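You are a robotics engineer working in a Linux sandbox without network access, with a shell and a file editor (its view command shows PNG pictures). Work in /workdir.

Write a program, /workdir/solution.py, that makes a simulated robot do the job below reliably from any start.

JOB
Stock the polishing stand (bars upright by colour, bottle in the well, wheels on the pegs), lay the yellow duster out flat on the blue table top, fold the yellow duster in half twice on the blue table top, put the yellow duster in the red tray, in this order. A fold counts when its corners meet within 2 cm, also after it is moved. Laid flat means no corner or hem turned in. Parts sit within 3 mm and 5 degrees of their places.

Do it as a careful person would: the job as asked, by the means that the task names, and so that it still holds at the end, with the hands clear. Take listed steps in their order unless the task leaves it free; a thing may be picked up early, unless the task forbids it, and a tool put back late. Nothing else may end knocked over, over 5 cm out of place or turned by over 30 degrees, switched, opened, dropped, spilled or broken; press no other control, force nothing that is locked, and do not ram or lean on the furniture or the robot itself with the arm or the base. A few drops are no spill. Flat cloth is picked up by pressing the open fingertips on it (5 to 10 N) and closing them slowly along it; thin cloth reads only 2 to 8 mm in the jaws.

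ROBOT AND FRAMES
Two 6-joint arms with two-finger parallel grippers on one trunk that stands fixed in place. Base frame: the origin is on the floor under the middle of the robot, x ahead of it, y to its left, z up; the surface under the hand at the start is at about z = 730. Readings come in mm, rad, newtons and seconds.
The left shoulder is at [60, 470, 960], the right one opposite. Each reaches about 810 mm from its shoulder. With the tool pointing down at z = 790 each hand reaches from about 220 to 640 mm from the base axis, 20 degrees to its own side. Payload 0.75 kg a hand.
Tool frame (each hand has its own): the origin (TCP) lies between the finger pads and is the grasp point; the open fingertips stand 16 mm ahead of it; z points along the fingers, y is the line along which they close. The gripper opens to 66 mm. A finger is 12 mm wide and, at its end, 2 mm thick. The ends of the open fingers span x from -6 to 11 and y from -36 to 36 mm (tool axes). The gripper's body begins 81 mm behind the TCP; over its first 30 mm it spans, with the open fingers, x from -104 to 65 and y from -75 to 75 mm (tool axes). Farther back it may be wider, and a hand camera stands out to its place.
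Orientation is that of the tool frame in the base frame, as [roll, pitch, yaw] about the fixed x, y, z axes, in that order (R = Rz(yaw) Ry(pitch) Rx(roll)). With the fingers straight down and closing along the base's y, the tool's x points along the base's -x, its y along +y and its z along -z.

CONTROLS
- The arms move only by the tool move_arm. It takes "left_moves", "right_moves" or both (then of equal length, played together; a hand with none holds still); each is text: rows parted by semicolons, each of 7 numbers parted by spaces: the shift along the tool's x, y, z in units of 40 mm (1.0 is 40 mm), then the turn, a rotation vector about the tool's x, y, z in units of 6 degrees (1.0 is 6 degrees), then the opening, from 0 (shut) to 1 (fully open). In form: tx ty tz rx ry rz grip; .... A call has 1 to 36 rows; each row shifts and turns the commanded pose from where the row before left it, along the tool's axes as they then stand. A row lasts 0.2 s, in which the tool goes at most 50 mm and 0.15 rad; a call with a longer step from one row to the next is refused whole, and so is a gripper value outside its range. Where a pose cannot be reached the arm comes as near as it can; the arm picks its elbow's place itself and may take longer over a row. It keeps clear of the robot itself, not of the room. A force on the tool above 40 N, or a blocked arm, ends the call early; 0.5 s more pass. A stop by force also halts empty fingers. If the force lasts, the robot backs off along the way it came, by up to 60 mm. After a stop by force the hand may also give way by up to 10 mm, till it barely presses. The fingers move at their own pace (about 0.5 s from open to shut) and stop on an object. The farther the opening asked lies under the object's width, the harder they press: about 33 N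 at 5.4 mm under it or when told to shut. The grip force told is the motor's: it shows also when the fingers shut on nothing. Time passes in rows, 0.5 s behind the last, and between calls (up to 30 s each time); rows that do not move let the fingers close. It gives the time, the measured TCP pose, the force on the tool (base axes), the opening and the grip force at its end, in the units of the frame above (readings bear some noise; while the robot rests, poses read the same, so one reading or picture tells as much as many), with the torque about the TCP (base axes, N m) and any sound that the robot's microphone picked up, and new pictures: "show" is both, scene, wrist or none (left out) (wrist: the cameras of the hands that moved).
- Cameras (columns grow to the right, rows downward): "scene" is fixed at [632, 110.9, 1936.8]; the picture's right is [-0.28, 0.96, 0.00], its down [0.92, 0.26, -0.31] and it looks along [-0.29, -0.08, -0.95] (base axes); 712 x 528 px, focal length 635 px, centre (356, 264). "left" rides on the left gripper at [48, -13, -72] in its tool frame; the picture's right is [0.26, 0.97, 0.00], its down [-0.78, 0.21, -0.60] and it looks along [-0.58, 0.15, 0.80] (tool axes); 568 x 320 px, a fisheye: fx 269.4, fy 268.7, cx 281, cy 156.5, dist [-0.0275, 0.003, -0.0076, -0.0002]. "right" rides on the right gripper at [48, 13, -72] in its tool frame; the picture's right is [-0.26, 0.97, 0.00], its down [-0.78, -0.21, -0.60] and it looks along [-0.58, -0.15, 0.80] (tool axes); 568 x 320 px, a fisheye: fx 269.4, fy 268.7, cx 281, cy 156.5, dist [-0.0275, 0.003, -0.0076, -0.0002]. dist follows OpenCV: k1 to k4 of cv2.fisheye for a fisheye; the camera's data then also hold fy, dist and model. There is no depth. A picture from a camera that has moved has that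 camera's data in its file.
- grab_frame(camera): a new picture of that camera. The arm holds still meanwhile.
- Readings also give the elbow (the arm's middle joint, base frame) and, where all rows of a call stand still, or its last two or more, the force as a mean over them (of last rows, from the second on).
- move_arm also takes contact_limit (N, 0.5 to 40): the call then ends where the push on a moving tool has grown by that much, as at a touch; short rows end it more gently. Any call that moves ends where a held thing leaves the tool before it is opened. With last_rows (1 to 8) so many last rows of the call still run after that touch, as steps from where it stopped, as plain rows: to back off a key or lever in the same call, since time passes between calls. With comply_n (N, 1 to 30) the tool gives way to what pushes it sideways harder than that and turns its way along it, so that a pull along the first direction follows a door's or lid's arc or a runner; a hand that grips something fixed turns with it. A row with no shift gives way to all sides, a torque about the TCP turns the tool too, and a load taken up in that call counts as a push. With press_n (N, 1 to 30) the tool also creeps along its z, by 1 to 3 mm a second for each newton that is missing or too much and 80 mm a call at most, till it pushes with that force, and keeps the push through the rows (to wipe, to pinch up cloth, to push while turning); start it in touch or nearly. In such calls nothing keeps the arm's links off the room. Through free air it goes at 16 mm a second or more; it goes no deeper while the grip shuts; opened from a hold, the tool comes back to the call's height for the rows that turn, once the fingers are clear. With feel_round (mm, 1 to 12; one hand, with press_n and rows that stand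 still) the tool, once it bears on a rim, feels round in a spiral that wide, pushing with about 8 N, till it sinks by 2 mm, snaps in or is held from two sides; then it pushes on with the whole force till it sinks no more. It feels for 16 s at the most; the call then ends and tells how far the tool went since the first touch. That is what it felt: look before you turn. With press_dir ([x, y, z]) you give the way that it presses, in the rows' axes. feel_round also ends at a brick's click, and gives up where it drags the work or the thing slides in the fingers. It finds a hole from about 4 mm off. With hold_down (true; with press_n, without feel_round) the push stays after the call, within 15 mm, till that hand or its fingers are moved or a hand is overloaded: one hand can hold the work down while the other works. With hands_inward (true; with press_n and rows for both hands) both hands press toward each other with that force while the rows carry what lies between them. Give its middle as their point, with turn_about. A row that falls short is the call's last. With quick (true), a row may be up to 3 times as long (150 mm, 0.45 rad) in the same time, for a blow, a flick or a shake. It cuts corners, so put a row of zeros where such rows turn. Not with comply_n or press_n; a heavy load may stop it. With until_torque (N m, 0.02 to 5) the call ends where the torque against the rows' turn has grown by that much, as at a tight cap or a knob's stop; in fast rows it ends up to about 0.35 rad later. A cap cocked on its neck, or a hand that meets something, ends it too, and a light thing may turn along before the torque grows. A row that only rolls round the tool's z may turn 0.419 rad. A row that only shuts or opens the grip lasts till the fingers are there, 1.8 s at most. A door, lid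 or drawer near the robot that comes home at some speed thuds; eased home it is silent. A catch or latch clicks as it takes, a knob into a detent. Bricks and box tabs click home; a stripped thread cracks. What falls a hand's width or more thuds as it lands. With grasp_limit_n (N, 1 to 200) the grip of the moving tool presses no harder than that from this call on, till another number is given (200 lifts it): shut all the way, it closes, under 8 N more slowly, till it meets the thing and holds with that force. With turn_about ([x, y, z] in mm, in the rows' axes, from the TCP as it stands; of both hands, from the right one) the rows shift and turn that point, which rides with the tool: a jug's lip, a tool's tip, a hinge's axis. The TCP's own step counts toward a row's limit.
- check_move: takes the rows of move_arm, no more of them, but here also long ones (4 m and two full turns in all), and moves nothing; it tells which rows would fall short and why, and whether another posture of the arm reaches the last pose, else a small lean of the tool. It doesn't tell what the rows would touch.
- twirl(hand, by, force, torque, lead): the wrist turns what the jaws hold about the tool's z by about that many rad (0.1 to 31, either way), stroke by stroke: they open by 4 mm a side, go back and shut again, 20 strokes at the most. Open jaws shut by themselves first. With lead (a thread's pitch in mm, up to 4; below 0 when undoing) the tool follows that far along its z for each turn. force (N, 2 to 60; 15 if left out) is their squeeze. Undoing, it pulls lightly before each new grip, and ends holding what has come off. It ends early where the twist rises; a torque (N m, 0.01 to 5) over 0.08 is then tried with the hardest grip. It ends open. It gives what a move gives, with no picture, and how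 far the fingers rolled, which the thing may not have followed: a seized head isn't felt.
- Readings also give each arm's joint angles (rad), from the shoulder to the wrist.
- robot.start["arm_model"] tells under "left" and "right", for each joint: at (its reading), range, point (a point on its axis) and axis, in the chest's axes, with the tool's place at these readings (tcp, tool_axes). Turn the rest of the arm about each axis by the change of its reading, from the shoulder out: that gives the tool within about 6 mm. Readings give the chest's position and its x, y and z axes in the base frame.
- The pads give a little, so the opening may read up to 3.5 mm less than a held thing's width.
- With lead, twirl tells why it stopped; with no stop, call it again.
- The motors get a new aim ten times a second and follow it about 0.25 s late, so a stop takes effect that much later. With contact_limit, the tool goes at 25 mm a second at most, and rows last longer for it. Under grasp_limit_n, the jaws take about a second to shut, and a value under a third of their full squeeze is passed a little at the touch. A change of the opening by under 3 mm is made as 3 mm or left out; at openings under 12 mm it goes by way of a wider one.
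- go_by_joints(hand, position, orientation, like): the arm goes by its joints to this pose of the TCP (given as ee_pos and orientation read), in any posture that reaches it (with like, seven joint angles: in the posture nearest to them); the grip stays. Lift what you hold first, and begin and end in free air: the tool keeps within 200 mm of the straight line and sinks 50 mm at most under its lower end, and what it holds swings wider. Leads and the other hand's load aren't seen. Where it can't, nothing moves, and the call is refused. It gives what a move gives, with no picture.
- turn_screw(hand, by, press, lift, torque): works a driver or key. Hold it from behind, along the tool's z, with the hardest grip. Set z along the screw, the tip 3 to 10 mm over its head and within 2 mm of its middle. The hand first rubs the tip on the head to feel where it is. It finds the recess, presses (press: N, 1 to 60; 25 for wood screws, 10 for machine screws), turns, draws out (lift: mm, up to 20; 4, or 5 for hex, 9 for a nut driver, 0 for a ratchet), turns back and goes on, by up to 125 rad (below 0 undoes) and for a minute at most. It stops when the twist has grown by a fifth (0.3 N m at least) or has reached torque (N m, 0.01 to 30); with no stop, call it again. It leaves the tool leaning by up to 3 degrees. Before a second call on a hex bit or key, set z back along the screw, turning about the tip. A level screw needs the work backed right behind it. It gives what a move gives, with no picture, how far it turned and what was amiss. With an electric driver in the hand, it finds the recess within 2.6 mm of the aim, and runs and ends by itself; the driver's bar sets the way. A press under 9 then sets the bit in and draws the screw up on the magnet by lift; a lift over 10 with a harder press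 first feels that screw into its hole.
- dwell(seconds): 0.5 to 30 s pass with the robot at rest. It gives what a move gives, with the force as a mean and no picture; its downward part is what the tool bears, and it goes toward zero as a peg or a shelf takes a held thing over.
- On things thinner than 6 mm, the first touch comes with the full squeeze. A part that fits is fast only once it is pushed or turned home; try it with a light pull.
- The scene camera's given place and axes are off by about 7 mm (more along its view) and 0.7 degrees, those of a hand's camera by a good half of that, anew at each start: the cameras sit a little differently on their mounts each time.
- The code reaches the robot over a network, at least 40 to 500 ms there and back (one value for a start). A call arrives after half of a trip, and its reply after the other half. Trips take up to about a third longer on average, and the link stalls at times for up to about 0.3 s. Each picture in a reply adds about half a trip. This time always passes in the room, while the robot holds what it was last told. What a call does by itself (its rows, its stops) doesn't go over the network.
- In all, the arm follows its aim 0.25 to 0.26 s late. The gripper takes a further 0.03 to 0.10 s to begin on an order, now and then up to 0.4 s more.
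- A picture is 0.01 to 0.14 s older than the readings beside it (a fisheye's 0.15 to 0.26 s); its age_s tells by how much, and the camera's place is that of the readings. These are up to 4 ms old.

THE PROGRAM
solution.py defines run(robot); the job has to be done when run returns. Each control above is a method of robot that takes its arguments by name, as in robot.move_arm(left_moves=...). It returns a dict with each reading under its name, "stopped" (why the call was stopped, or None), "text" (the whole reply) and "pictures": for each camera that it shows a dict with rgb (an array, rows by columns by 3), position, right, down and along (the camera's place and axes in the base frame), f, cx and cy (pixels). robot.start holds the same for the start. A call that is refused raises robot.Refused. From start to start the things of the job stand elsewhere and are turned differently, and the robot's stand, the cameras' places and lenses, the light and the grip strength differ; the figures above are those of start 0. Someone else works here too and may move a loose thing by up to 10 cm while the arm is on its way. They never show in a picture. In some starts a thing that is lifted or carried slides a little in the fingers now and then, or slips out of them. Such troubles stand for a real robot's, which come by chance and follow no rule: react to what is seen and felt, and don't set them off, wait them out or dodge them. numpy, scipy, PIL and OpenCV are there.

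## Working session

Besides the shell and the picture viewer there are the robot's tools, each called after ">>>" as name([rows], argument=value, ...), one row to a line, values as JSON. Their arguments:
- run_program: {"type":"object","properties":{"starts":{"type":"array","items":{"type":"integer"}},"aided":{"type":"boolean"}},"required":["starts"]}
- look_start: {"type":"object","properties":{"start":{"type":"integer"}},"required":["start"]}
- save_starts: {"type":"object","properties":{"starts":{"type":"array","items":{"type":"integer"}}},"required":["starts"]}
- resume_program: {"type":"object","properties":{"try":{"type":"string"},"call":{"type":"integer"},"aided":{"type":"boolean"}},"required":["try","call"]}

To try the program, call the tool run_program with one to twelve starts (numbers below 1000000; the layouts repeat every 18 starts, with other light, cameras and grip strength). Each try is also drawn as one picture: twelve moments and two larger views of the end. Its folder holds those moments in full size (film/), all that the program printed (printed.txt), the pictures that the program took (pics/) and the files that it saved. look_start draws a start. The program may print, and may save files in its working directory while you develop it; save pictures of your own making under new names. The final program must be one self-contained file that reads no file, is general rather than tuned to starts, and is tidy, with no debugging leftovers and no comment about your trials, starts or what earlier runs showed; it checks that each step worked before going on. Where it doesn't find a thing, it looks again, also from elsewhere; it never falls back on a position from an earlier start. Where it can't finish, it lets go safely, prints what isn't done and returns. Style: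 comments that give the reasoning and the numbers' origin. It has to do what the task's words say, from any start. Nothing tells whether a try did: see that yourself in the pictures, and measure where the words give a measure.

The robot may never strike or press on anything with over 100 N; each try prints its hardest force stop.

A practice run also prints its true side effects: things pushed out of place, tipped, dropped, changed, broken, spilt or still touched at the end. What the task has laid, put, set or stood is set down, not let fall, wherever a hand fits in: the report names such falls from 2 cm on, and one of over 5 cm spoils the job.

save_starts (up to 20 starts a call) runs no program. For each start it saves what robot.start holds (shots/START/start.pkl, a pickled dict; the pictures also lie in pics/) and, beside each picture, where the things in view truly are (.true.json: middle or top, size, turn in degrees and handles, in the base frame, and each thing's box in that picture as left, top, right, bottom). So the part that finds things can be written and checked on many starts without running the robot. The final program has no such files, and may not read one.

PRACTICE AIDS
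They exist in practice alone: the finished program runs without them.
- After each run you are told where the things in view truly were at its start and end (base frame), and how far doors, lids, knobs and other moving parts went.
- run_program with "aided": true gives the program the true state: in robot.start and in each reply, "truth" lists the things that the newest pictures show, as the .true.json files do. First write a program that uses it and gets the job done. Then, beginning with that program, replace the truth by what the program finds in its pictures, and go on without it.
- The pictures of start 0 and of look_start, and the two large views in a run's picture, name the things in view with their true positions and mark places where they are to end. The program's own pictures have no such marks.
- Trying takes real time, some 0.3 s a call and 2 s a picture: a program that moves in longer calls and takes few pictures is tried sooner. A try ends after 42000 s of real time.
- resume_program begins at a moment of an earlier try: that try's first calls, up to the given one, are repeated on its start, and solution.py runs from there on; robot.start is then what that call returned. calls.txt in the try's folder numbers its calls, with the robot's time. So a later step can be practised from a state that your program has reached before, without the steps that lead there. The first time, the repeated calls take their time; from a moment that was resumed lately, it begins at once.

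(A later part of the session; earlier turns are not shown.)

>>> run_program(starts=[48,49,50,51,52,53,54,55,56,57,61,62], aided=true)

```text
start 48: the program ran to its end; ended at 2324 s after 845 calls; force stops 0; side effects: none; picture: runs/109_start48/film.png
truly, at the start (base frame, mm): compound bar middle [317.0, -146.0, 766.0], turned -97.0 degrees; compound bar middle [318.0, -277.0, 766.0], turned -119.0 degrees; compound bar middle [337.0, -81.0, 766.0], turned 106.0 degrees; felt wheel middle [254.0, -140.0, 739.0], turned -4.0 degrees; felt wheel middle [236.0, -265.0, 739.0], turned 100.0 degrees; felt wheel middle [296.0, -342.0, 739.0], turned 86.0 degrees; polish bottle middle [274.0, -411.0, 770.0], turned 124.0 degrees; yellow duster middle [437.0, 42.0, 744.0], its own corners [[463.0, 10.0, 731.0], [443.0, -96.0, 733.0], [366.0, 31.0, 746.0], [494.0, 162.0, 731.0]], 28% lying open; blue table top top [392.0, 30.0, 730.0], turned 90.0 degrees; red tray top [350.0, 325.0, 734.0], turned 90.0 degrees; red tray middle [350.0, 325.0, 742.0], turned -90.0 degrees
truly, at the end (base frame, mm): compound bar middle [463.0, -192.0, 774.0], turned -91.0 degrees; compound bar middle [463.0, -251.0, 774.0], turned -90.0 degrees; compound bar middle [462.0, -312.0, 774.0], turned 89.0 degrees; felt wheel middle [400.0, -196.0, 747.0], turned 115.0 degrees; felt wheel middle [401.0, -364.0, 747.0], turned -110.0 degrees; felt wheel middle [401.0, -279.0, 747.0], turned 67.0 degrees; polish bottle middle [461.0, -379.0, 778.0], turned 162.0 degrees; yellow duster middle [372.0, 137.0, 737.0], its own corners [[450.0, 186.0, 750.0], [411.0, 156.0, 755.0], [450.0, 202.0, 731.0], [454.0, 182.0, 739.0]], 26% lying open; blue table top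 top [392.0, 30.0, 730.0], turned 90.0 degrees; red tray top [350.0, 325.0, 734.0], turned 90.0 degrees; brown spares box lid flap middle [328.0, -636.0, 731.0], turned to 0.0 degrees (shut 90.0, open 0.0); brown spares box left lid wing middle [232.0, -735.0, 731.0], turned to 0.0 degrees (shut 90.0, open 0.0); brown spares box lid middle [328.0, -738.0, 731.0], turned to 0.0 degrees (shut 90.0, open 0.0); brown spares box right lid wing middle [425.0, -735.0, 731.0], turned to 0.0 degrees (shut 90.0, open 0.0); white tray middle [92.0, 632.0, 740.0], turned 0.0 degrees; brown spares box left back ear middle [222.0, -845.0, 731.0], turned to 0.0 degrees (shut 90.0, open 0.0)
truly, parts that move: brown spares box lid flap turns from 90 (shut) to 0 (open) degrees: 0 at the start, 0 to 0 on the way, 0 at the end; brown spares box left lid wing turns from 90 (shut) to 0 (open) degrees: 0 at the start, 0 to 0 on the way, 0 at the end; brown spares box lid turns from 90 (shut) to 0 (open) degrees: 0 at the start, 0 to 0 on the way, 0 at the end; brown spares box right lid wing turns from 90 (shut) to 0 (open) degrees: 0 at the start, 0 to 0 on the way, 0 at the end; brown spares box back wall turns from 90 (shut) to 0 (open) degrees: -0 at the start, -0 to -0 on the way, -0 at the end; brown spares box right back ear turns from 90 (shut) to 0 (open) degrees: 0 at the start, 0 to 0 on the way, 0 at the end; brown spares box left back ear turns from 90 (shut) to 0 (open) degrees: 0 at the start, 0 to 0 on the way, 0 at the end

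start 49: the program ran to its end; ended at 1631 s after 648 calls; force stops 0; side effects: none; picture: runs/109_start49/film.png
truly, at the start (base frame, mm): compound bar middle [331.0, -151.0, 766.0], turned -89.0 degrees; compound bar middle [346.0, -207.0, 766.0], turned 66.0 degrees; compound bar middle [370.0, -64.0, 766.0], turned -139.0 degrees; felt wheel middle [334.0, 11.0, 739.0], turned -6.0 degrees; felt wheel middle [254.0, -54.0, 739.0], turned 64.0 degrees; felt wheel middle [299.0, -312.0, 739.0], turned -128.0 degrees; polish bottle middle [408.0, -325.0, 770.0], turned 42.0 degrees; yellow duster middle [419.0, 159.0, 748.0], its own corners [[432.0, 134.0, 731.0], [394.0, 35.0, 732.0], [372.0, 189.0, 760.0], [495.0, 254.0, 731.0]], 32% lying open; blue table top top [442.0, 130.0, 730.0], turned 90.0 degrees; red tray top [400.0, 425.0, 734.0], turned 90.0 degrees; red tray middle [400.0, 425.0, 742.0], turned -90.0 degrees
truly, at the end (base frame, mm): compound bar middle [513.0, -91.0, 774.0], turned -89.0 degrees; compound bar middle [513.0, -151.0, 774.0], turned 90.0 degrees; compound bar middle [513.0, -211.0, 774.0], turned -90.0 degrees; felt wheel middle [450.0, -264.0, 747.0], turned -47.0 degrees; felt wheel middle [450.0, -96.0, 747.0], turned -124.0 degrees; felt wheel middle [450.0, -180.0, 747.0], turned -144.0 degrees; polish bottle middle [511.0, -280.0, 778.0], turned 40.0 degrees; yellow duster middle [400.0, 416.0, 740.0], its own corners [[443.0, 496.0, 735.0], [461.0, 486.0, 738.0], [458.0, 495.0, 751.0], [461.0, 468.0, 764.0]], 25% lying open; blue table top top [442.0, 130.0, 730.0], turned 90.0 degrees; red tray top [400.0, 425.0, 734.0], turned 90.0 degrees; brown spares box left lid wing middle [282.0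, -635.0, 731.0], turned to 0.0 degrees (shut 90.0, open 0.0); brown spares box lid middle [378.0, -638.0, 731.0], turned to 0.0 degrees (shut 90.0, open 0.0); brown spares box left back ear middle [272.0, -745.0, 731.0], turned to 0.0 degrees (shut 90.0, open 0.0); brown spares box lid flap middle [378.0, -536.0, 731.0], turned to 0.0 degrees (shut 90.0, open 0.0); brown spares box back wall middle [378.0, -745.0, 731.0], turned to -0.0 degrees (shut 90.0, open 0.0); white tray middle [142.0, 732.0, 740.0], turned 0.0 degrees
truly, parts that move: brown spares box left lid wing turns from 90 (shut) to 0 (open) degrees: 0 at the start, 0 to 0 on the way, 0 at the end; brown spares box lid turns from 90 (shut) to 0 (open) degrees: 0 at the start, 0 to 0 on the way, 0 at the end; brown spares box left back ear turns from 90 (shut) to 0 (open) degrees: 0 at the start, 0 to 0 on the way, 0 at the end; brown spares box lid flap turns from 90 (shut) to 0 (open) degrees: 0 at the start, 0 to 0 on the way, 0 at the end; brown spares box back wall turns from 90 (shut) to 0 (open) degrees: -0 at the start, -0 to -0 on the way, -0 at the end; brown spares box right lid wing turns from 90 (shut) to 0 (open) degrees: 0 at the start, 0 to 0 on the way, 0 at the end; brown spares box right back ear turns from 90 (shut) to 0 (open) degrees: 0 at the start, 0 to 0 on the way, 0 at the end; brown spares box left side turns from 90 (shut) to 0 (open) degrees: 0 at the start, 0 to 0 on the way, 0 at the end

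start 50: the program ran to its end; ended at 2147 s after 732 calls; force stops 0; side effects: none; picture: runs/109_start50/film.png
truly, at the start (base frame, mm): compound bar middle [445.0, 32.0, 766.0], turned 137.0 degrees; compound bar middle [444.0, -128.0, 766.0], turned -6.0 degrees; compound bar middle [417.0, -54.0, 766.0], turned -107.0 degrees; felt wheel middle [330.0, 157.0, 739.0], turned -156.0 degrees; felt wheel middle [351.0, -107.0, 739.0], turned -137.0 degrees; felt wheel middle [327.0, -242.0, 739.0], turned 165.0 degrees; polish bottle middle [398.0, -195.0, 770.0], turned 3.0 degrees; yellow duster middle [512.0, 187.0, 750.0], its own corners [[528.0, 154.0, 734.0], [502.0, 55.0, 733.0], [471.0, 214.0, 771.0], [568.0, 287.0, 731.0]], 30% lying open; blue table top top [493.0, 180.0, 730.0], turned 90.0 degrees; red tray top [450.0, 475.0, 734.0], turned 90.0 degrees; red tray middle [450.0, 475.0, 742.0], turned -90.0 degrees
truly, at the end (base frame, mm): compound bar middle [563.0, -42.0, 774.0], turned 90.0 degrees; compound bar middle [563.0, -102.0, 774.0], turned 90.0 degrees; compound bar middle [562.0, -162.0, 774.0], turned -89.0 degrees; felt wheel middle [500.0, -130.0, 747.0], turned 154.0 degrees; felt wheel middle [500.0, -214.0, 747.0], turned -174.0 degrees; felt wheel middle [501.0, -46.0, 747.0], turned 143.0 degrees; polish bottle middle [560.0, -229.0, 778.0], turned 24.0 degrees; yellow duster middle [416.0, 179.0, 733.0], its own corners [[561.0, 32.0, 737.0], [550.0, 324.0, 744.0], [286.0, 323.0, 731.0], [286.0, 40.0, 731.0]], 92% lying open; blue table top top [493.0, 180.0, 730.0], turned 90.0 degrees; red tray top [450.0, 475.0, 734.0], turned 90.0 degrees; brown spares box left lid wing middle [332.0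, -585.0, 731.0], turned to 0.0 degrees (shut 90.0, open 0.0); brown spares box left back ear middle [322.0, -695.0, 731.0], turned to 0.0 degrees (shut 90.0, open 0.0); brown spares box lid middle [428.0, -588.0, 731.0], turned to 0.0 degrees (shut 90.0, open 0.0); white tray middle [192.0, 782.0, 740.0], turned 0.0 degrees; brown spares box back wall middle [428.0, -695.0, 731.0], turned to -0.0 degrees (shut 90.0, open 0.0); brown spares box left side middle [321.0, -807.0, 731.0], turned to 0.0 degrees (shut 90.0, open 0.0)
truly, parts that move: brown spares box left back ear turns from 90 (shut) to 0 (open) degrees: 0 at the start, 0 to 0 on the way, 0 at the end; brown spares box left lid wing turns from 90 (shut) to 0 (open) degrees: 0 at the start, 0 to 0 on the way, 0 at the end; brown spares box lid turns from 90 (shut) to 0 (open) degrees: 0 at the start, 0 to 0 on the way, 0 at the end; brown spares box back wall turns from 90 (shut) to 0 (open) degrees: -0 at the start, -0 to -0 on the way, -0 at the end; brown spares box left side turns from 90 (shut) to 0 (open) degrees: 0 at the start, 0 to 0 on the way, 0 at the end; brown spares box lid flap turns from 90 (shut) to 0 (open) degrees: 0 at the start, 0 to 0 on the way, 0 at the end; brown spares box right lid wing turns from 90 (shut) to 0 (open) degrees: 0 at the start, 0 to 0 on the way, 0 at the end; brown spares box right back ear turns from 90 (shut) to 0 (open) degrees: 0 at the start, 0 to 0 on the way, 0 at the end

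start 51: the program ran to its end; ended at 2225 s after 790 calls; force stops 1, the hardest at 40 N; side effects: none; picture: runs/109_start51/film.png
truly, at the start (base frame, mm): compound bar middle [278.0, -211.0, 766.0], turned -1.0 degrees; compound bar middle [361.0, -339.0, 766.0], turned -139.0 degrees; compound bar middle [455.0, -104.0, 766.0], turned 71.0 degrees; felt wheel middle [339.0, -164.0, 739.0], turned -2.0 degrees; felt wheel middle [256.0, -295.0, 739.0], turned 87.0 degrees; felt wheel middle [259.0, -405.0, 739.0], turned 161.0 degrees; polish bottle middle [374.0, -437.0, 770.0], turned 135.0 degrees; yellow duster middle [432.0, 44.0, 746.0], its own corners [[447.0, 16.0, 731.0], [398.0, -89.0, 746.0], [387.0, 67.0, 766.0], [510.0, 132.0, 731.0]], 31% lying open; blue table top top [442.0, 30.0, 730.0], turned 90.0 degrees; red tray top [400.0, 325.0, 734.0], turned 90.0 degrees; red tray middle [400.0, 325.0, 742.0], turned -90.0 degrees
truly, at the end (base frame, mm): compound bar middle [512.0, -192.0, 774.0], turned -91.0 degrees; compound bar middle [512.0, -252.0, 774.0], turned -90.0 degrees; compound bar middle [512.0, -311.0, 774.0], turned 90.0 degrees; felt wheel middle [451.0, -280.0, 747.0], turned -32.0 degrees; felt wheel middle [451.0, -364.0, 747.0], turned -118.0 degrees; felt wheel middle [450.0, -196.0, 747.0], turned 150.0 degrees; polish bottle middle [511.0, -380.0, 778.0], turned -173.0 degrees; yellow duster middle [432.0, -11.0, 737.0], its own corners [[581.0, 65.0, 736.0], [567.0, -126.0, 742.0], [292.0, -119.0, 749.0], [370.0, 26.0, 741.0]], 65% lying open; blue table top top [442.0, 30.0, 730.0], turned 90.0 degrees; red tray top [400.0, 325.0, 734.0], turned 90.0 degrees; brown spares box left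 lid wing middle [282.0, -735.0, 731.0], turned to 0.0 degrees (shut 90.0, open 0.0); brown spares box lid flap middle [378.0, -636.0, 731.0], turned to 0.0 degrees (shut 90.0, open 0.0); white tray middle [142.0, 632.0, 740.0], turned 0.0 degrees; brown spares box lid middle [378.0, -738.0, 731.0], turned to 0.0 degrees (shut 90.0, open 0.0); clothes brush middle [152.0, 820.0, 778.0], turned 14.0 degrees; brown spares box left back ear middle [272.0, -845.0, 731.0], turned to 0.0 degrees (shut 90.0, open 0.0)
truly, parts that move: brown spares box left lid wing turns from 90 (shut) to 0 (open) degrees: 0 at the start, 0 to 0 on the way, 0 at the end; brown spares box lid flap turns from 90 (shut) to 0 (open) degrees: 0 at the start, 0 to 0 on the way, 0 at the end; brown spares box lid turns from 90 (shut) to 0 (open) degrees: 0 at the start, 0 to 0 on the way, 0 at the end; brown spares box right lid wing turns from 90 (shut) to 0 (open) degrees: 0 at the start, 0 to 0 on the way, 0 at the end; brown spares box back wall turns from 90 (shut) to 0 (open) degrees: -0 at the start, -0 to -0 on the way, -0 at the end; brown spares box right back ear turns from 90 (shut) to 0 (open) degrees: 0 at the start, 0 to 0 on the way, 0 at the end; brown spares box left back ear turns from 90 (shut) to 0 (open) degrees: 0 at the start, 0 to 0 on the way, 0 at the end

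start 52: the program ran to its end; ended at 2143 s after 758 calls; force stops 0; side effects: none; picture: runs/109_start52/film.png
truly, at the start (base frame, mm): compound bar middle [360.0, -129.0, 766.0], turned 3.0 degrees; compound bar middle [372.0, -204.0, 766.0], turned -154.0 degrees; compound bar middle [310.0, -19.0, 766.0], turned -135.0 degrees; felt wheel middle [278.0, -126.0, 739.0], turned 48.0 degrees; felt wheel middle [266.0, -218.0, 739.0], turned 81.0 degrees; felt wheel middle [254.0, -313.0, 739.0], turned 100.0 degrees; polish bottle middle [352.0, -348.0, 770.0], turned 39.0 degrees; yellow duster middle [416.0, 105.0, 744.0], its own corners [[435.0, 77.0, 731.0], [417.0, -27.0, 731.0], [353.0, 119.0, 752.0], [447.0, 214.0, 732.0]], 32% lying open; blue table top top [442.0, 80.0, 730.0], turned 90.0 degrees; red tray top [400.0, 375.0, 734.0], turned 90.0 degrees; red tray middle [400.0, 375.0, 742.0], turned -90.0 degrees
truly, at the end (base frame, mm): compound bar middle [512.0, -142.0, 774.0], turned -91.0 degrees; compound bar middle [512.0, -202.0, 774.0], turned -90.0 degrees; compound bar middle [512.0, -263.0, 774.0], turned -89.0 degrees; felt wheel middle [449.0, -146.0, 747.0], turned -25.0 degrees; felt wheel middle [450.0, -230.0, 747.0], turned 88.0 degrees; felt wheel middle [450.0, -314.0, 747.0], turned 119.0 degrees; polish bottle middle [510.0, -330.0, 778.0], turned 78.0 degrees; yellow duster middle [437.0, 18.0, 739.0], its own corners [[260.0, -55.0, 731.0], [407.0, 34.0, 731.0], [622.0, 58.0, 736.0], [532.0, -63.0, 735.0]], 44% lying open; blue table top top [442.0, 80.0, 730.0], turned 90.0 degrees; red tray top [400.0, 375.0, 734.0], turned 90.0 degrees; brown spares box left lid wing middle [282.0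, -685.0, 731.0], turned to 0.0 degrees (shut 90.0, open 0.0); brown spares box lid middle [378.0, -688.0, 731.0], turned to 0.0 degrees (shut 90.0, open 0.0); brown spares box lid flap middle [378.0, -587.0, 731.0], turned to 0.0 degrees (shut 90.0, open 0.0); white tray middle [142.0, 682.0, 740.0], turned 0.0 degrees; brown spares box left back ear middle [272.0, -795.0, 731.0], turned to 0.0 degrees (shut 90.0, open 0.0); brown spares box back wall middle [378.0, -795.0, 731.0], turned to -0.0 degrees (shut 90.0, open 0.0)
truly, parts that move: brown spares box left lid wing turns from 90 (shut) to 0 (open) degrees: 0 at the start, 0 to 0 on the way, 0 at the end; brown spares box lid turns from 90 (shut) to 0 (open) degrees: 0 at the start, 0 to 0 on the way, 0 at the end; brown spares box lid flap turns from 90 (shut) to 0 (open) degrees: 0 at the start, 0 to 0 on the way, 0 at the end; brown spares box left back ear turns from 90 (shut) to 0 (open) degrees: 0 at the start, 0 to 0 on the way, 0 at the end; brown spares box back wall turns from 90 (shut) to 0 (open) degrees: -0 at the start, -0 to -0 on the way, -0 at the end; brown spares box right lid wing turns from 90 (shut) to 0 (open) degrees: 0 at the start, 0 to 0 on the way, 0 at the end; brown spares box right back ear turns from 90 (shut) to 0 (open) degrees: 0 at the start, 0 to 0 on the way, 0 at the end; brown spares box right side turns from 90 (shut) to 0 (open) degrees: 0 at the start, 0 to 0 on the way, 0 at the end

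start 53: the program ran to its end; ended at 1868 s after 733 calls; force stops 0; side effects: none; picture: runs/109_start53/film.png
truly, at the start (base frame, mm): compound bar middle [407.0, -51.0, 766.0], turned -80.0 degrees; compound bar middle [421.0, -119.0, 766.0], turned -76.0 degrees; compound bar middle [377.0, 6.0, 766.0], turned -104.0 degrees; felt wheel middle [392.0, 130.0, 739.0], turned 67.0 degrees; felt wheel middle [311.0, -42.0, 739.0], turned -116.0 degrees; felt wheel middle [343.0, -187.0, 739.0], turned 129.0 degrees; polish bottle middle [435.0, -208.0, 770.0], turned -18.0 degrees; yellow duster middle [508.0, 230.0, 747.0], its own corners [[535.0, 212.0, 731.0], [530.0, 92.0, 731.0], [436.0, 222.0, 767.0], [556.0, 347.0, 731.0]], 30% lying open; blue table top top [492.0, 230.0, 730.0], turned 90.0 degrees; red tray top [450.0, 525.0, 734.0], turned 90.0 degrees; red tray middle [450.0, 525.0, 742.0], turned -90.0 degrees
truly, at the end (base frame, mm): compound bar middle [562.0, 8.0, 774.0], turned 92.0 degrees; compound bar middle [562.0, -51.0, 774.0], turned -88.0 degrees; compound bar middle [563.0, -112.0, 774.0], turned -90.0 degrees; felt wheel middle [500.0, 4.0, 747.0], turned 116.0 degrees; felt wheel middle [500.0, -80.0, 747.0], turned -156.0 degrees; felt wheel middle [501.0, -163.0, 747.0], turned 106.0 degrees; polish bottle middle [560.0, -179.0, 778.0], turned -12.0 degrees; yellow duster middle [445.0, 523.0, 741.0], its own corners [[506.0, 592.0, 735.0], [513.0, 576.0, 764.0], [514.0, 594.0, 746.0], [513.0, 591.0, 735.0]], 25% lying open; blue table top top [492.0, 230.0, 730.0], turned 90.0 degrees; red tray top [450.0, 525.0, 734.0], turned 90.0 degrees; brown spares box left back ear middle [322.0,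 -645.0, 731.0], turned to 0.0 degrees (shut 90.0, open 0.0); brown spares box left lid wing middle [332.0, -535.0, 731.0], turned to 0.0 degrees (shut 90.0, open 0.0); brown spares box left side middle [322.0, -757.0, 731.0], turned to 0.0 degrees (shut 90.0, open 0.0); brown spares box back wall middle [428.0, -645.0, 731.0], turned to -0.0 degrees (shut 90.0, open 0.0); brown spares box lid middle [428.0, -538.0, 731.0], turned to 0.0 degrees (shut 90.0, open 0.0); brown spares box middle [428.0, -757.0, 731.0], turned 0.0 degrees
truly, parts that move: brown spares box left back ear turns from 90 (shut) to 0 (open) degrees: 0 at the start, 0 to 0 on the way, 0 at the end; brown spares box left side turns from 90 (shut) to 0 (open) degrees: 0 at the start, 0 to 0 on the way, 0 at the end; brown spares box left lid wing turns from 90 (shut) to 0 (open) degrees: 0 at the start, 0 to 0 on the way, 0 at the end; brown spares box back wall turns from 90 (shut) to 0 (open) degrees: -0 at the start, -0 to -0 on the way, -0 at the end; brown spares box lid turns from 90 (shut) to 0 (open) degrees: 0 at the start, 0 to 0 on the way, 0 at the end; brown spares box lid flap turns from 90 (shut) to 0 (open) degrees: 0 at the start, 0 to 0 on the way, 0 at the end; brown spares box right lid wing turns from 90 (shut) to 0 (open) degrees: 0 at the start, 0 to 0 on the way, 0 at the end; brown spares box front wall turns from 90 (shut) to 0 (open) degrees: -0 at the start, -0 to -0 on the way, -0 at the end

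start 54: the program ran to its end; ended at 1800 s after 657 calls; force stops 0; side effects: none; picture: runs/109_start54/film.png
truly, at the start (base frame, mm): compound bar middle [380.0, -221.0, 766.0], turned -118.0 degrees; compound bar middle [386.0, -277.0, 766.0], turned 44.0 degrees; compound bar middle [316.0, 28.0, 766.0], turned 109.0 degrees; felt wheel middle [332.0, -69.0, 739.0], turned 58.0 degrees; felt wheel middle [305.0, -216.0, 739.0], turned 76.0 degrees; felt wheel middle [303.0, -331.0, 739.0], turned 110.0 degrees; polish bottle middle [433.0, -380.0, 770.0], turned -48.0 degrees; yellow duster middle [505.0, 97.0, 750.0], its own corners [[527.0, 59.0, 731.0], [508.0, -37.0, 733.0], [458.0, 104.0, 799.0], [561.0, 197.0, 731.0]], 30% lying open; blue table top top [492.0, 80.0, 730.0], turned 90.0 degrees; red tray top [450.0, 375.0, 734.0], turned 90.0 degrees; red tray middle [450.0, 375.0, 742.0], turned -90.0 degrees
truly, at the end (base frame, mm): compound bar middle [562.0, -142.0, 774.0], turned -90.0 degrees; compound bar middle [563.0, -202.0, 774.0], turned 90.0 degrees; compound bar middle [563.0, -261.0, 774.0], turned 90.0 degrees; felt wheel middle [500.0, -230.0, 747.0], turned 13.0 degrees; felt wheel middle [500.0, -146.0, 747.0], turned 49.0 degrees; felt wheel middle [500.0, -314.0, 747.0], turned 102.0 degrees; polish bottle middle [561.0, -330.0, 778.0], turned -6.0 degrees; yellow duster middle [443.0, 363.0, 739.0], its own corners [[502.0, 429.0, 754.0], [509.0, 432.0, 735.0], [515.0, 436.0, 737.0], [514.0, 432.0, 739.0]], 26% lying open; blue table top top [492.0, 80.0, 730.0], turned 90.0 degrees; red tray top [450.0, 375.0, 734.0], turned 90.0 degrees; brown spares box left lid wing middle [332.0,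 -685.0, 731.0], turned to 0.0 degrees (shut 90.0, open 0.0); white tray middle [192.0, 682.0, 740.0], turned 0.0 degrees; brown spares box lid middle [428.0, -688.0, 731.0], turned to 0.0 degrees (shut 90.0, open 0.0); brown spares box lid flap middle [428.0, -586.0, 731.0], turned to 0.0 degrees (shut 90.0, open 0.0); brown spares box left back ear middle [322.0, -795.0, 731.0], turned to 0.0 degrees (shut 90.0, open 0.0); brown spares box back wall middle [428.0, -795.0, 731.0], turned to -0.0 degrees (shut 90.0, open 0.0)
truly, parts that move: brown spares box left lid wing turns from 90 (shut) to 0 (open) degrees: 0 at the start, 0 to 0 on the way, 0 at the end; brown spares box lid flap turns from 90 (shut) to 0 (open) degrees: 0 at the start, 0 to 0 on the way, 0 at the end; brown spares box lid turns from 90 (shut) to 0 (open) degrees: 0 at the start, 0 to 0 on the way, 0 at the end; brown spares box left back ear turns from 90 (shut) to 0 (open) degrees: 0 at the start, 0 to 0 on the way, 0 at the end; brown spares box right lid wing turns from 90 (shut) to 0 (open) degrees: 0 at the start, 0 to 0 on the way, 0 at the end; brown spares box back wall turns from 90 (shut) to 0 (open) degrees: -0 at the start, -0 to -0 on the way, -0 at the end; brown spares box right back ear turns from 90 (shut) to 0 (open) degrees: 0 at the start, 0 to 0 on the way, 0 at the end

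start 55: the program ran to its end; ended at 2346 s after 872 calls; force stops 0; side effects: none; picture: runs/109_start55/film.png
truly, at the start (base frame, mm): compound bar middle [346.0, -251.0, 766.0], turned -25.0 degrees; compound bar middle [393.0, -380.0, 766.0], turned -12.0 degrees; compound bar middle [450.0, -95.0, 766.0], turned 85.0 degrees; felt wheel middle [331.0, -138.0, 739.0], turned 109.0 degrees; felt wheel middle [269.0, -234.0, 739.0], turned -90.0 degrees; felt wheel middle [272.0, -318.0, 739.0], turned 6.0 degrees; polish bottle middle [459.0, -450.0, 770.0], turned 62.0 degrees; yellow duster middle [494.0, 43.0, 746.0], its own corners [[521.0, 17.0, 731.0], [486.0, -81.0, 769.0], [434.0, 42.0, 763.0], [547.0, 149.0, 731.0]], 29% lying open; blue table top top [442.0, 30.0, 730.0], turned 90.0 degrees; red tray top [400.0, 325.0, 734.0], turned 90.0 degrees
truly, at the end (base frame, mm): compound bar middle [512.0, -193.0, 774.0], turned -90.0 degrees; compound bar middle [513.0, -252.0, 774.0], turned 90.0 degrees; compound bar middle [512.0, -312.0, 774.0], turned 91.0 degrees; felt wheel middle [450.0, -196.0, 747.0], turned 79.0 degrees; felt wheel middle [450.0, -364.0, 747.0], turned -82.0 degrees; felt wheel middle [451.0, -280.0, 747.0], turned 14.0 degrees; polish bottle middle [511.0, -381.0, 778.0], turned 110.0 degrees; yellow duster middle [474.0, 60.0, 740.0], its own corners [[535.0, 157.0, 731.0], [491.0, 108.0, 743.0], [393.0, -51.0, 731.0], [364.0, -15.0, 731.0]], 36% lying open; blue table top top [442.0, 30.0, 730.0], turned 90.0 degrees; red tray top [404.0, 342.0, 734.0], turned 89.0 degrees; brown spares box left lid wing middle [282.0, -735.0, 731.0], turned to 0.0 degrees (shut 90.0, open 0.0); brown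 spares box lid flap middle [378.0, -637.0, 731.0], turned to 0.0 degrees (shut 90.0, open 0.0); white tray middle [142.0, 632.0, 740.0], turned 0.0 degrees; brown spares box lid middle [378.0, -738.0, 731.0], turned to 0.0 degrees (shut 90.0, open 0.0); brown spares box left back ear middle [272.0, -845.0, 731.0], turned to 0.0 degrees (shut 90.0, open 0.0); brown spares box right lid wing middle [474.0, -735.0, 731.0], turned to 0.0 degrees (shut 90.0, open 0.0)
truly, parts that move: brown spares box left lid wing turns from 90 (shut) to 0 (open) degrees: 0 at the start, 0 to 0 on the way, 0 at the end; brown spares box lid flap turns from 90 (shut) to 0 (open) degrees: 0 at the start, 0 to 0 on the way, 0 at the end; brown spares box lid turns from 90 (shut) to 0 (open) degrees: 0 at the start, 0 to 0 on the way, 0 at the end; brown spares box left back ear turns from 90 (shut) to 0 (open) degrees: 0 at the start, 0 to 0 on the way, 0 at the end; brown spares box right lid wing turns from 90 (shut) to 0 (open) degrees: 0 at the start, 0 to 0 on the way, 0 at the end; brown spares box back wall turns from 90 (shut) to 0 (open) degrees: -0 at the start, -0 to -0 on the way, -0 at the end; brown spares box right back ear turns from 90 (shut) to 0 (open) degrees: 0 at the start, 0 to 0 on the way, 0 at the end; brown spares box left side turns from 90 (shut) to 0 (open) degrees: 0 at the start, 0 to 0 on the way, 0 at the end

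start 56: the program ran to its end; ended at 2331 s after 828 calls; force stops 0; side effects: none; picture: runs/109_start56/film.png
truly, at the start (base frame, mm): compound bar middle [365.0, -97.0, 766.0], turned -58.0 degrees; compound bar middle [350.0, -277.0, 766.0], turned -146.0 degrees; compound bar middle [358.0, 100.0, 766.0], turned -93.0 degrees; felt wheel middle [356.0, 11.0, 739.0], turned 157.0 degrees; felt wheel middle [262.0, -129.0, 739.0], turned -120.0 degrees; felt wheel middle [262.0, -318.0, 739.0], turned -33.0 degrees; polish bottle middle [355.0, -344.0, 770.0], turned -60.0 degrees; yellow duster middle [482.0, 165.0, 745.0], its own corners [[507.0, 137.0, 731.0], [481.0, 27.0, 754.0], [413.0, 162.0, 759.0], [507.0, 285.0, 731.0]], 32% lying open; blue table top top [442.0, 130.0, 730.0], turned 90.0 degrees; red tray top [400.0, 425.0, 734.0], turned 90.0 degrees; red tray middle [400.0, 425.0, 742.0], turned -90.0 degrees
truly, at the end (base frame, mm): compound bar middle [512.0, -92.0, 774.0], turned -90.0 degrees; compound bar middle [513.0, -151.0, 774.0], turned -90.0 degrees; compound bar middle [512.0, -212.0, 774.0], turned -89.0 degrees; felt wheel middle [450.0, -180.0, 747.0], turned 115.0 degrees; felt wheel middle [451.0, -264.0, 747.0], turned 32.0 degrees; felt wheel middle [450.0, -96.0, 747.0], turned 120.0 degrees; polish bottle middle [510.0, -279.0, 778.0], turned -12.0 degrees; yellow duster middle [413.0, 73.0, 738.0], its own corners [[265.0, -4.0, 731.0], [539.0, -15.0, 752.0], [560.0, 50.0, 731.0], [325.0, 126.0, 731.0]], 50% lying open; blue table top top [442.0, 130.0, 730.0], turned 90.0 degrees; red tray top [400.0, 425.0, 734.0], turned 90.0 degrees; brown spares box left lid wing middle [282.0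, -635.0, 731.0], turned to 0.0 degrees (shut 90.0, open 0.0); brown spares box lid middle [378.0, -638.0, 731.0], turned to 0.0 degrees (shut 90.0, open 0.0); brown spares box left back ear middle [272.0, -745.0, 731.0], turned to 0.0 degrees (shut 90.0, open 0.0); brown spares box lid flap middle [378.0, -537.0, 731.0], turned to 0.0 degrees (shut 90.0, open 0.0); brown spares box back wall middle [378.0, -745.0, 731.0], turned to -0.0 degrees (shut 90.0, open 0.0); white tray middle [142.0, 732.0, 740.0], turned 0.0 degrees
truly, parts that move: brown spares box left lid wing turns from 90 (shut) to 0 (open) degrees: 0 at the start, 0 to 0 on the way, 0 at the end; brown spares box lid turns from 90 (shut) to 0 (open) degrees: 0 at the start, 0 to 0 on the way, 0 at the end; brown spares box left back ear turns from 90 (shut) to 0 (open) degrees: 0 at the start, 0 to 0 on the way, 0 at the end; brown spares box lid flap turns from 90 (shut) to 0 (open) degrees: 0 at the start, 0 to 0 on the way, 0 at the end; brown spares box back wall turns from 90 (shut) to 0 (open) degrees: -0 at the start, -0 to -0 on the way, -0 at the end; brown spares box right lid wing turns from 90 (shut) to 0 (open) degrees: 0 at the start, 0 to 0 on the way, 0 at the end; brown spares box left side turns from 90 (shut) to 0 (open) degrees: 0 at the start, 0 to 0 on the way, 0 at the end; brown spares box right back ear turns from 90 (shut) to 0 (open) degrees: 0 at the start, 0 to 0 on the way, 0 at the end

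start 57: the program ran to its end; ended at 2127 s after 794 calls; force stops 0; side effects: none; picture: runs/109_start57/film.png
truly, at the start (base frame, mm): compound bar middle [408.0, 40.0, 766.0], turned 84.0 degrees; compound bar middle [397.0, -142.0, 766.0], turned -137.0 degrees; compound bar middle [400.0, 148.0, 766.0], turned -72.0 degrees; felt wheel middle [334.0, 76.0, 739.0], turned -101.0 degrees; felt wheel middle [392.0, -36.0, 739.0], turned 82.0 degrees; felt wheel middle [315.0, -138.0, 739.0], turned 66.0 degrees; polish bottle middle [335.0, -211.0, 770.0], turned -4.0 degrees; yellow duster middle [527.0, 267.0, 745.0], its own corners [[549.0, 228.0, 731.0], [515.0, 124.0, 733.0], [478.0, 260.0, 764.0], [602.0, 371.0, 731.0]], 30% lying open; blue table top top [493.0, 230.0, 730.0], turned 90.0 degrees; red tray top [450.0, 525.0, 734.0], turned 90.0 degrees; red tray middle [450.0, 525.0, 742.0], turned -90.0 degrees
truly, at the end (base frame, mm): compound bar middle [562.0, 8.0, 774.0], turned 92.0 degrees; compound bar middle [562.0, -52.0, 774.0], turned 92.0 degrees; compound bar middle [562.0, -112.0, 774.0], turned -91.0 degrees; felt wheel middle [500.0, 4.0, 747.0], turned -137.0 degrees; felt wheel middle [500.0, -164.0, 747.0], turned 50.0 degrees; felt wheel middle [499.0, -80.0, 747.0], turned 28.0 degrees; polish bottle middle [560.0, -180.0, 778.0], turned -5.0 degrees; yellow duster middle [355.0, 229.0, 736.0], its own corners [[418.0, 138.0, 735.0], [266.0, 119.0, 747.0], [252.0, 386.0, 739.0], [383.0, 321.0, 738.0]], 61% lying open; blue table top top [493.0, 230.0, 730.0], turned 90.0 degrees; red tray top [450.0, 525.0, 734.0], turned 90.0 degrees; brown spares box left back ear middle [322.0, -645.0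, 731.0], turned to 0.0 degrees (shut 90.0, open 0.0); brown spares box left lid wing middle [332.0, -535.0, 731.0], turned to 0.0 degrees (shut 90.0, open 0.0); brown spares box left side middle [321.0, -757.0, 731.0], turned to 0.0 degrees (shut 90.0, open 0.0); brown spares box back wall middle [428.0, -645.0, 731.0], turned to -0.0 degrees (shut 90.0, open 0.0); brown spares box lid middle [428.0, -538.0, 731.0], turned to 0.0 degrees (shut 90.0, open 0.0); brown spares box middle [428.0, -757.0, 731.0], turned 0.0 degrees
truly, parts that move: brown spares box left back ear turns from 90 (shut) to 0 (open) degrees: 0 at the start, 0 to 0 on the way, 0 at the end; brown spares box left lid wing turns from 90 (shut) to 0 (open) degrees: 0 at the start, 0 to 0 on the way, 0 at the end; brown spares box left side turns from 90 (shut) to 0 (open) degrees: 0 at the start, 0 to 0 on the way, 0 at the end; brown spares box back wall turns from 90 (shut) to 0 (open) degrees: -0 at the start, -0 to -0 on the way, -0 at the end; brown spares box lid turns from 90 (shut) to 0 (open) degrees: 0 at the start, 0 to 0 on the way, 0 at the end; brown spares box lid flap turns from 90 (shut) to 0 (open) degrees: 0 at the start, 0 to 0 on the way, 0 at the end; brown spares box right lid wing turns from 90 (shut) to 0 (open) degrees: 0 at the start, 0 to 0 on the way, 0 at the end

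start 61: the program ran to its end; ended at 3228 s after 1398 calls; force stops 13, the hardest at 62 N; side effects: none; picture: runs/109_start61/film.png
truly, at the start (base frame, mm): compound bar middle [200.0, -67.0, 766.0], turned -53.0 degrees; compound bar middle [324.0, -287.0, 766.0], turned -116.0 degrees; compound bar middle [327.0, -80.0, 766.0], turned -99.0 degrees; felt wheel middle [246.0, 30.0, 739.0], turned -53.0 degrees; felt wheel middle [318.0, -196.0, 739.0], turned 88.0 degrees; felt wheel middle [236.0, -333.0, 739.0], turned 119.0 degrees; polish bottle middle [335.0, -372.0, 770.0], turned 44.0 degrees; yellow duster middle [428.0, 96.0, 746.0], its own corners [[445.0, 62.0, 731.0], [417.0, -46.0, 733.0], [407.0, 166.0, 766.0], [493.0, 189.0, 731.0]], 31% lying open; blue table top top [393.0, 80.0, 730.0], turned 90.0 degrees; red tray top [350.0, 375.0, 734.0], turned 90.0 degrees; red tray middle [350.0, 375.0, 742.0], turned -90.0 degrees; brown spares box lid flap middle [328.0, -587.0, 731.0], turned to 0.0 degrees (shut 90.0, open 0.0); brown spares box right lid wing middle [424.0, -685.0, 731.0], turned to 0.0 degrees (shut 90.0, open 0.0); brown spares box lid middle [328.0, -688.0, 731.0], turned to 0.0 degrees (shut 90.0, open 0.0); brown spares box right back ear middle [434.0, -795.0, 731.0], turned to 0.0 degrees (shut 90.0, open 0.0); brown spares box left lid wing middle [232.0, -685.0, 731.0], turned to 0.0 degrees (shut 90.0, open 0.0)
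truly, at the end (base frame, mm): 
truly, parts that move: brown spares box lid flap turns from 90 (shut) to 0 (open) degrees: 0 at the start, 0 to 0 on the way, 0 at the end; brown spares box right lid wing turns from 90 (shut) to 0 (open) degrees: 0 at the start, 0 to 0 on the way, 0 at the end; brown spares box lid turns from 90 (shut) to 0 (open) degrees: 0 at the start, 0 to 0 on the way, 0 at the end; brown spares box right back ear turns from 90 (shut) to 0 (open) degrees: 0 at the start, 0 to 0 on the way, 0 at the end; brown spares box left lid wing turns from 90 (shut) to 0 (open) degrees: 0 at the start, 0 to 0 on the way, 0 at the end; brown spares box left back ear turns from 90 (shut) to 0 (open) degrees: 0 at the start, 0 to 0 on the way, 0 at the end; brown spares box back wall turns from 90 (shut) to 0 (open) degrees: -0 at the start, -0 to -0 on the way, -0 at the end

start 62: the program ran to its end; ended at 2216 s after 786 calls; force stops 0; side effects: none; picture: runs/109_start62/film.png
truly, at the start (base frame, mm): compound bar middle [299.0, -40.0, 766.0], turned -81.0 degrees; compound bar middle [442.0, -165.0, 766.0], turned 36.0 degrees; compound bar middle [427.0, -28.0, 766.0], turned -56.0 degrees; felt wheel middle [317.0, 35.0, 739.0], turned 20.0 degrees; felt wheel middle [316.0, -105.0, 739.0], turned 102.0 degrees; felt wheel middle [308.0, -229.0, 739.0], turned 75.0 degrees; polish bottle middle [445.0, -232.0, 770.0], turned 38.0 degrees; yellow duster middle [459.0, 188.0, 746.0], its own corners [[466.0, 164.0, 731.0], [401.0, 98.0, 770.0], [427.0, 219.0, 760.0], [536.0, 281.0, 731.0]], 31% lying open; blue table top top [492.0, 180.0, 730.0], turned 90.0 degrees; red tray top [450.0, 475.0, 734.0], turned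 90.0 degrees; red tray middle [450.0, 475.0, 742.0], turned -90.0 degrees
truly, at the end (base frame, mm): compound bar middle [563.0, -41.0, 774.0], turned 90.0 degrees; compound bar middle [562.0, -102.0, 774.0], turned -90.0 degrees; compound bar middle [563.0, -162.0, 774.0], turned -89.0 degrees; felt wheel middle [500.0, -130.0, 747.0], turned -23.0 degrees; felt wheel middle [501.0, -46.0, 747.0], turned 73.0 degrees; felt wheel middle [500.0, -214.0, 747.0], turned 41.0 degrees; polish bottle middle [561.0, -229.0, 778.0], turned 76.0 degrees; yellow duster middle [397.0, 172.0, 736.0], its own corners [[310.0, 28.0, 740.0], [317.0, 311.0, 738.0], [399.0, 282.0, 732.0], [375.0, 75.0, 733.0]], 52% lying open; blue table top top [492.0, 180.0, 730.0], turned 90.0 degrees; red tray top [450.0, 475.0, 734.0], turned 90.0 degrees; brown spares box left lid wing middle [332.0, -585.0, 731.0], turned to 0.0 degrees (shut 90.0, open 0.0); brown spares box left back ear middle [322.0, -695.0, 731.0], turned to 0.0 degrees (shut 90.0, open 0.0); white tray middle [192.0, 782.0, 740.0], turned 0.0 degrees; brown spares box lid middle [428.0, -588.0, 731.0], turned to 0.0 degrees (shut 90.0, open 0.0); brown spares box back wall middle [428.0, -695.0, 731.0], turned to -0.0 degrees (shut 90.0, open 0.0); brown spares box left side middle [322.0, -807.0, 731.0], turned to 0.0 degrees (shut 90.0, open 0.0)
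truly, parts that move: brown spares box left back ear turns from 90 (shut) to 0 (open) degrees: 0 at the start, 0 to 0 on the way, 0 at the end; brown spares box left lid wing turns from 90 (shut) to 0 (open) degrees: 0 at the start, 0 to 0 on the way, 0 at the end; brown spares box lid turns from 90 (shut) to 0 (open) degrees: 0 at the start, 0 to 0 on the way, 0 at the end; brown spares box back wall turns from 90 (shut) to 0 (open) degrees: -0 at the start, -0 to -0 on the way, -0 at the end; brown spares box left side turns from 90 (shut) to 0 (open) degrees: 0 at the start, 0 to 0 on the way, 0 at the end; brown spares box lid flap turns from 90 (shut) to 0 (open) degrees: 0 at the start, 0 to 0 on the way, 0 at the end; brown spares box right lid wing turns from 90 (shut) to 0 (open) degrees: 0 at the start, 0 to 0 on the way, 0 at the end
```

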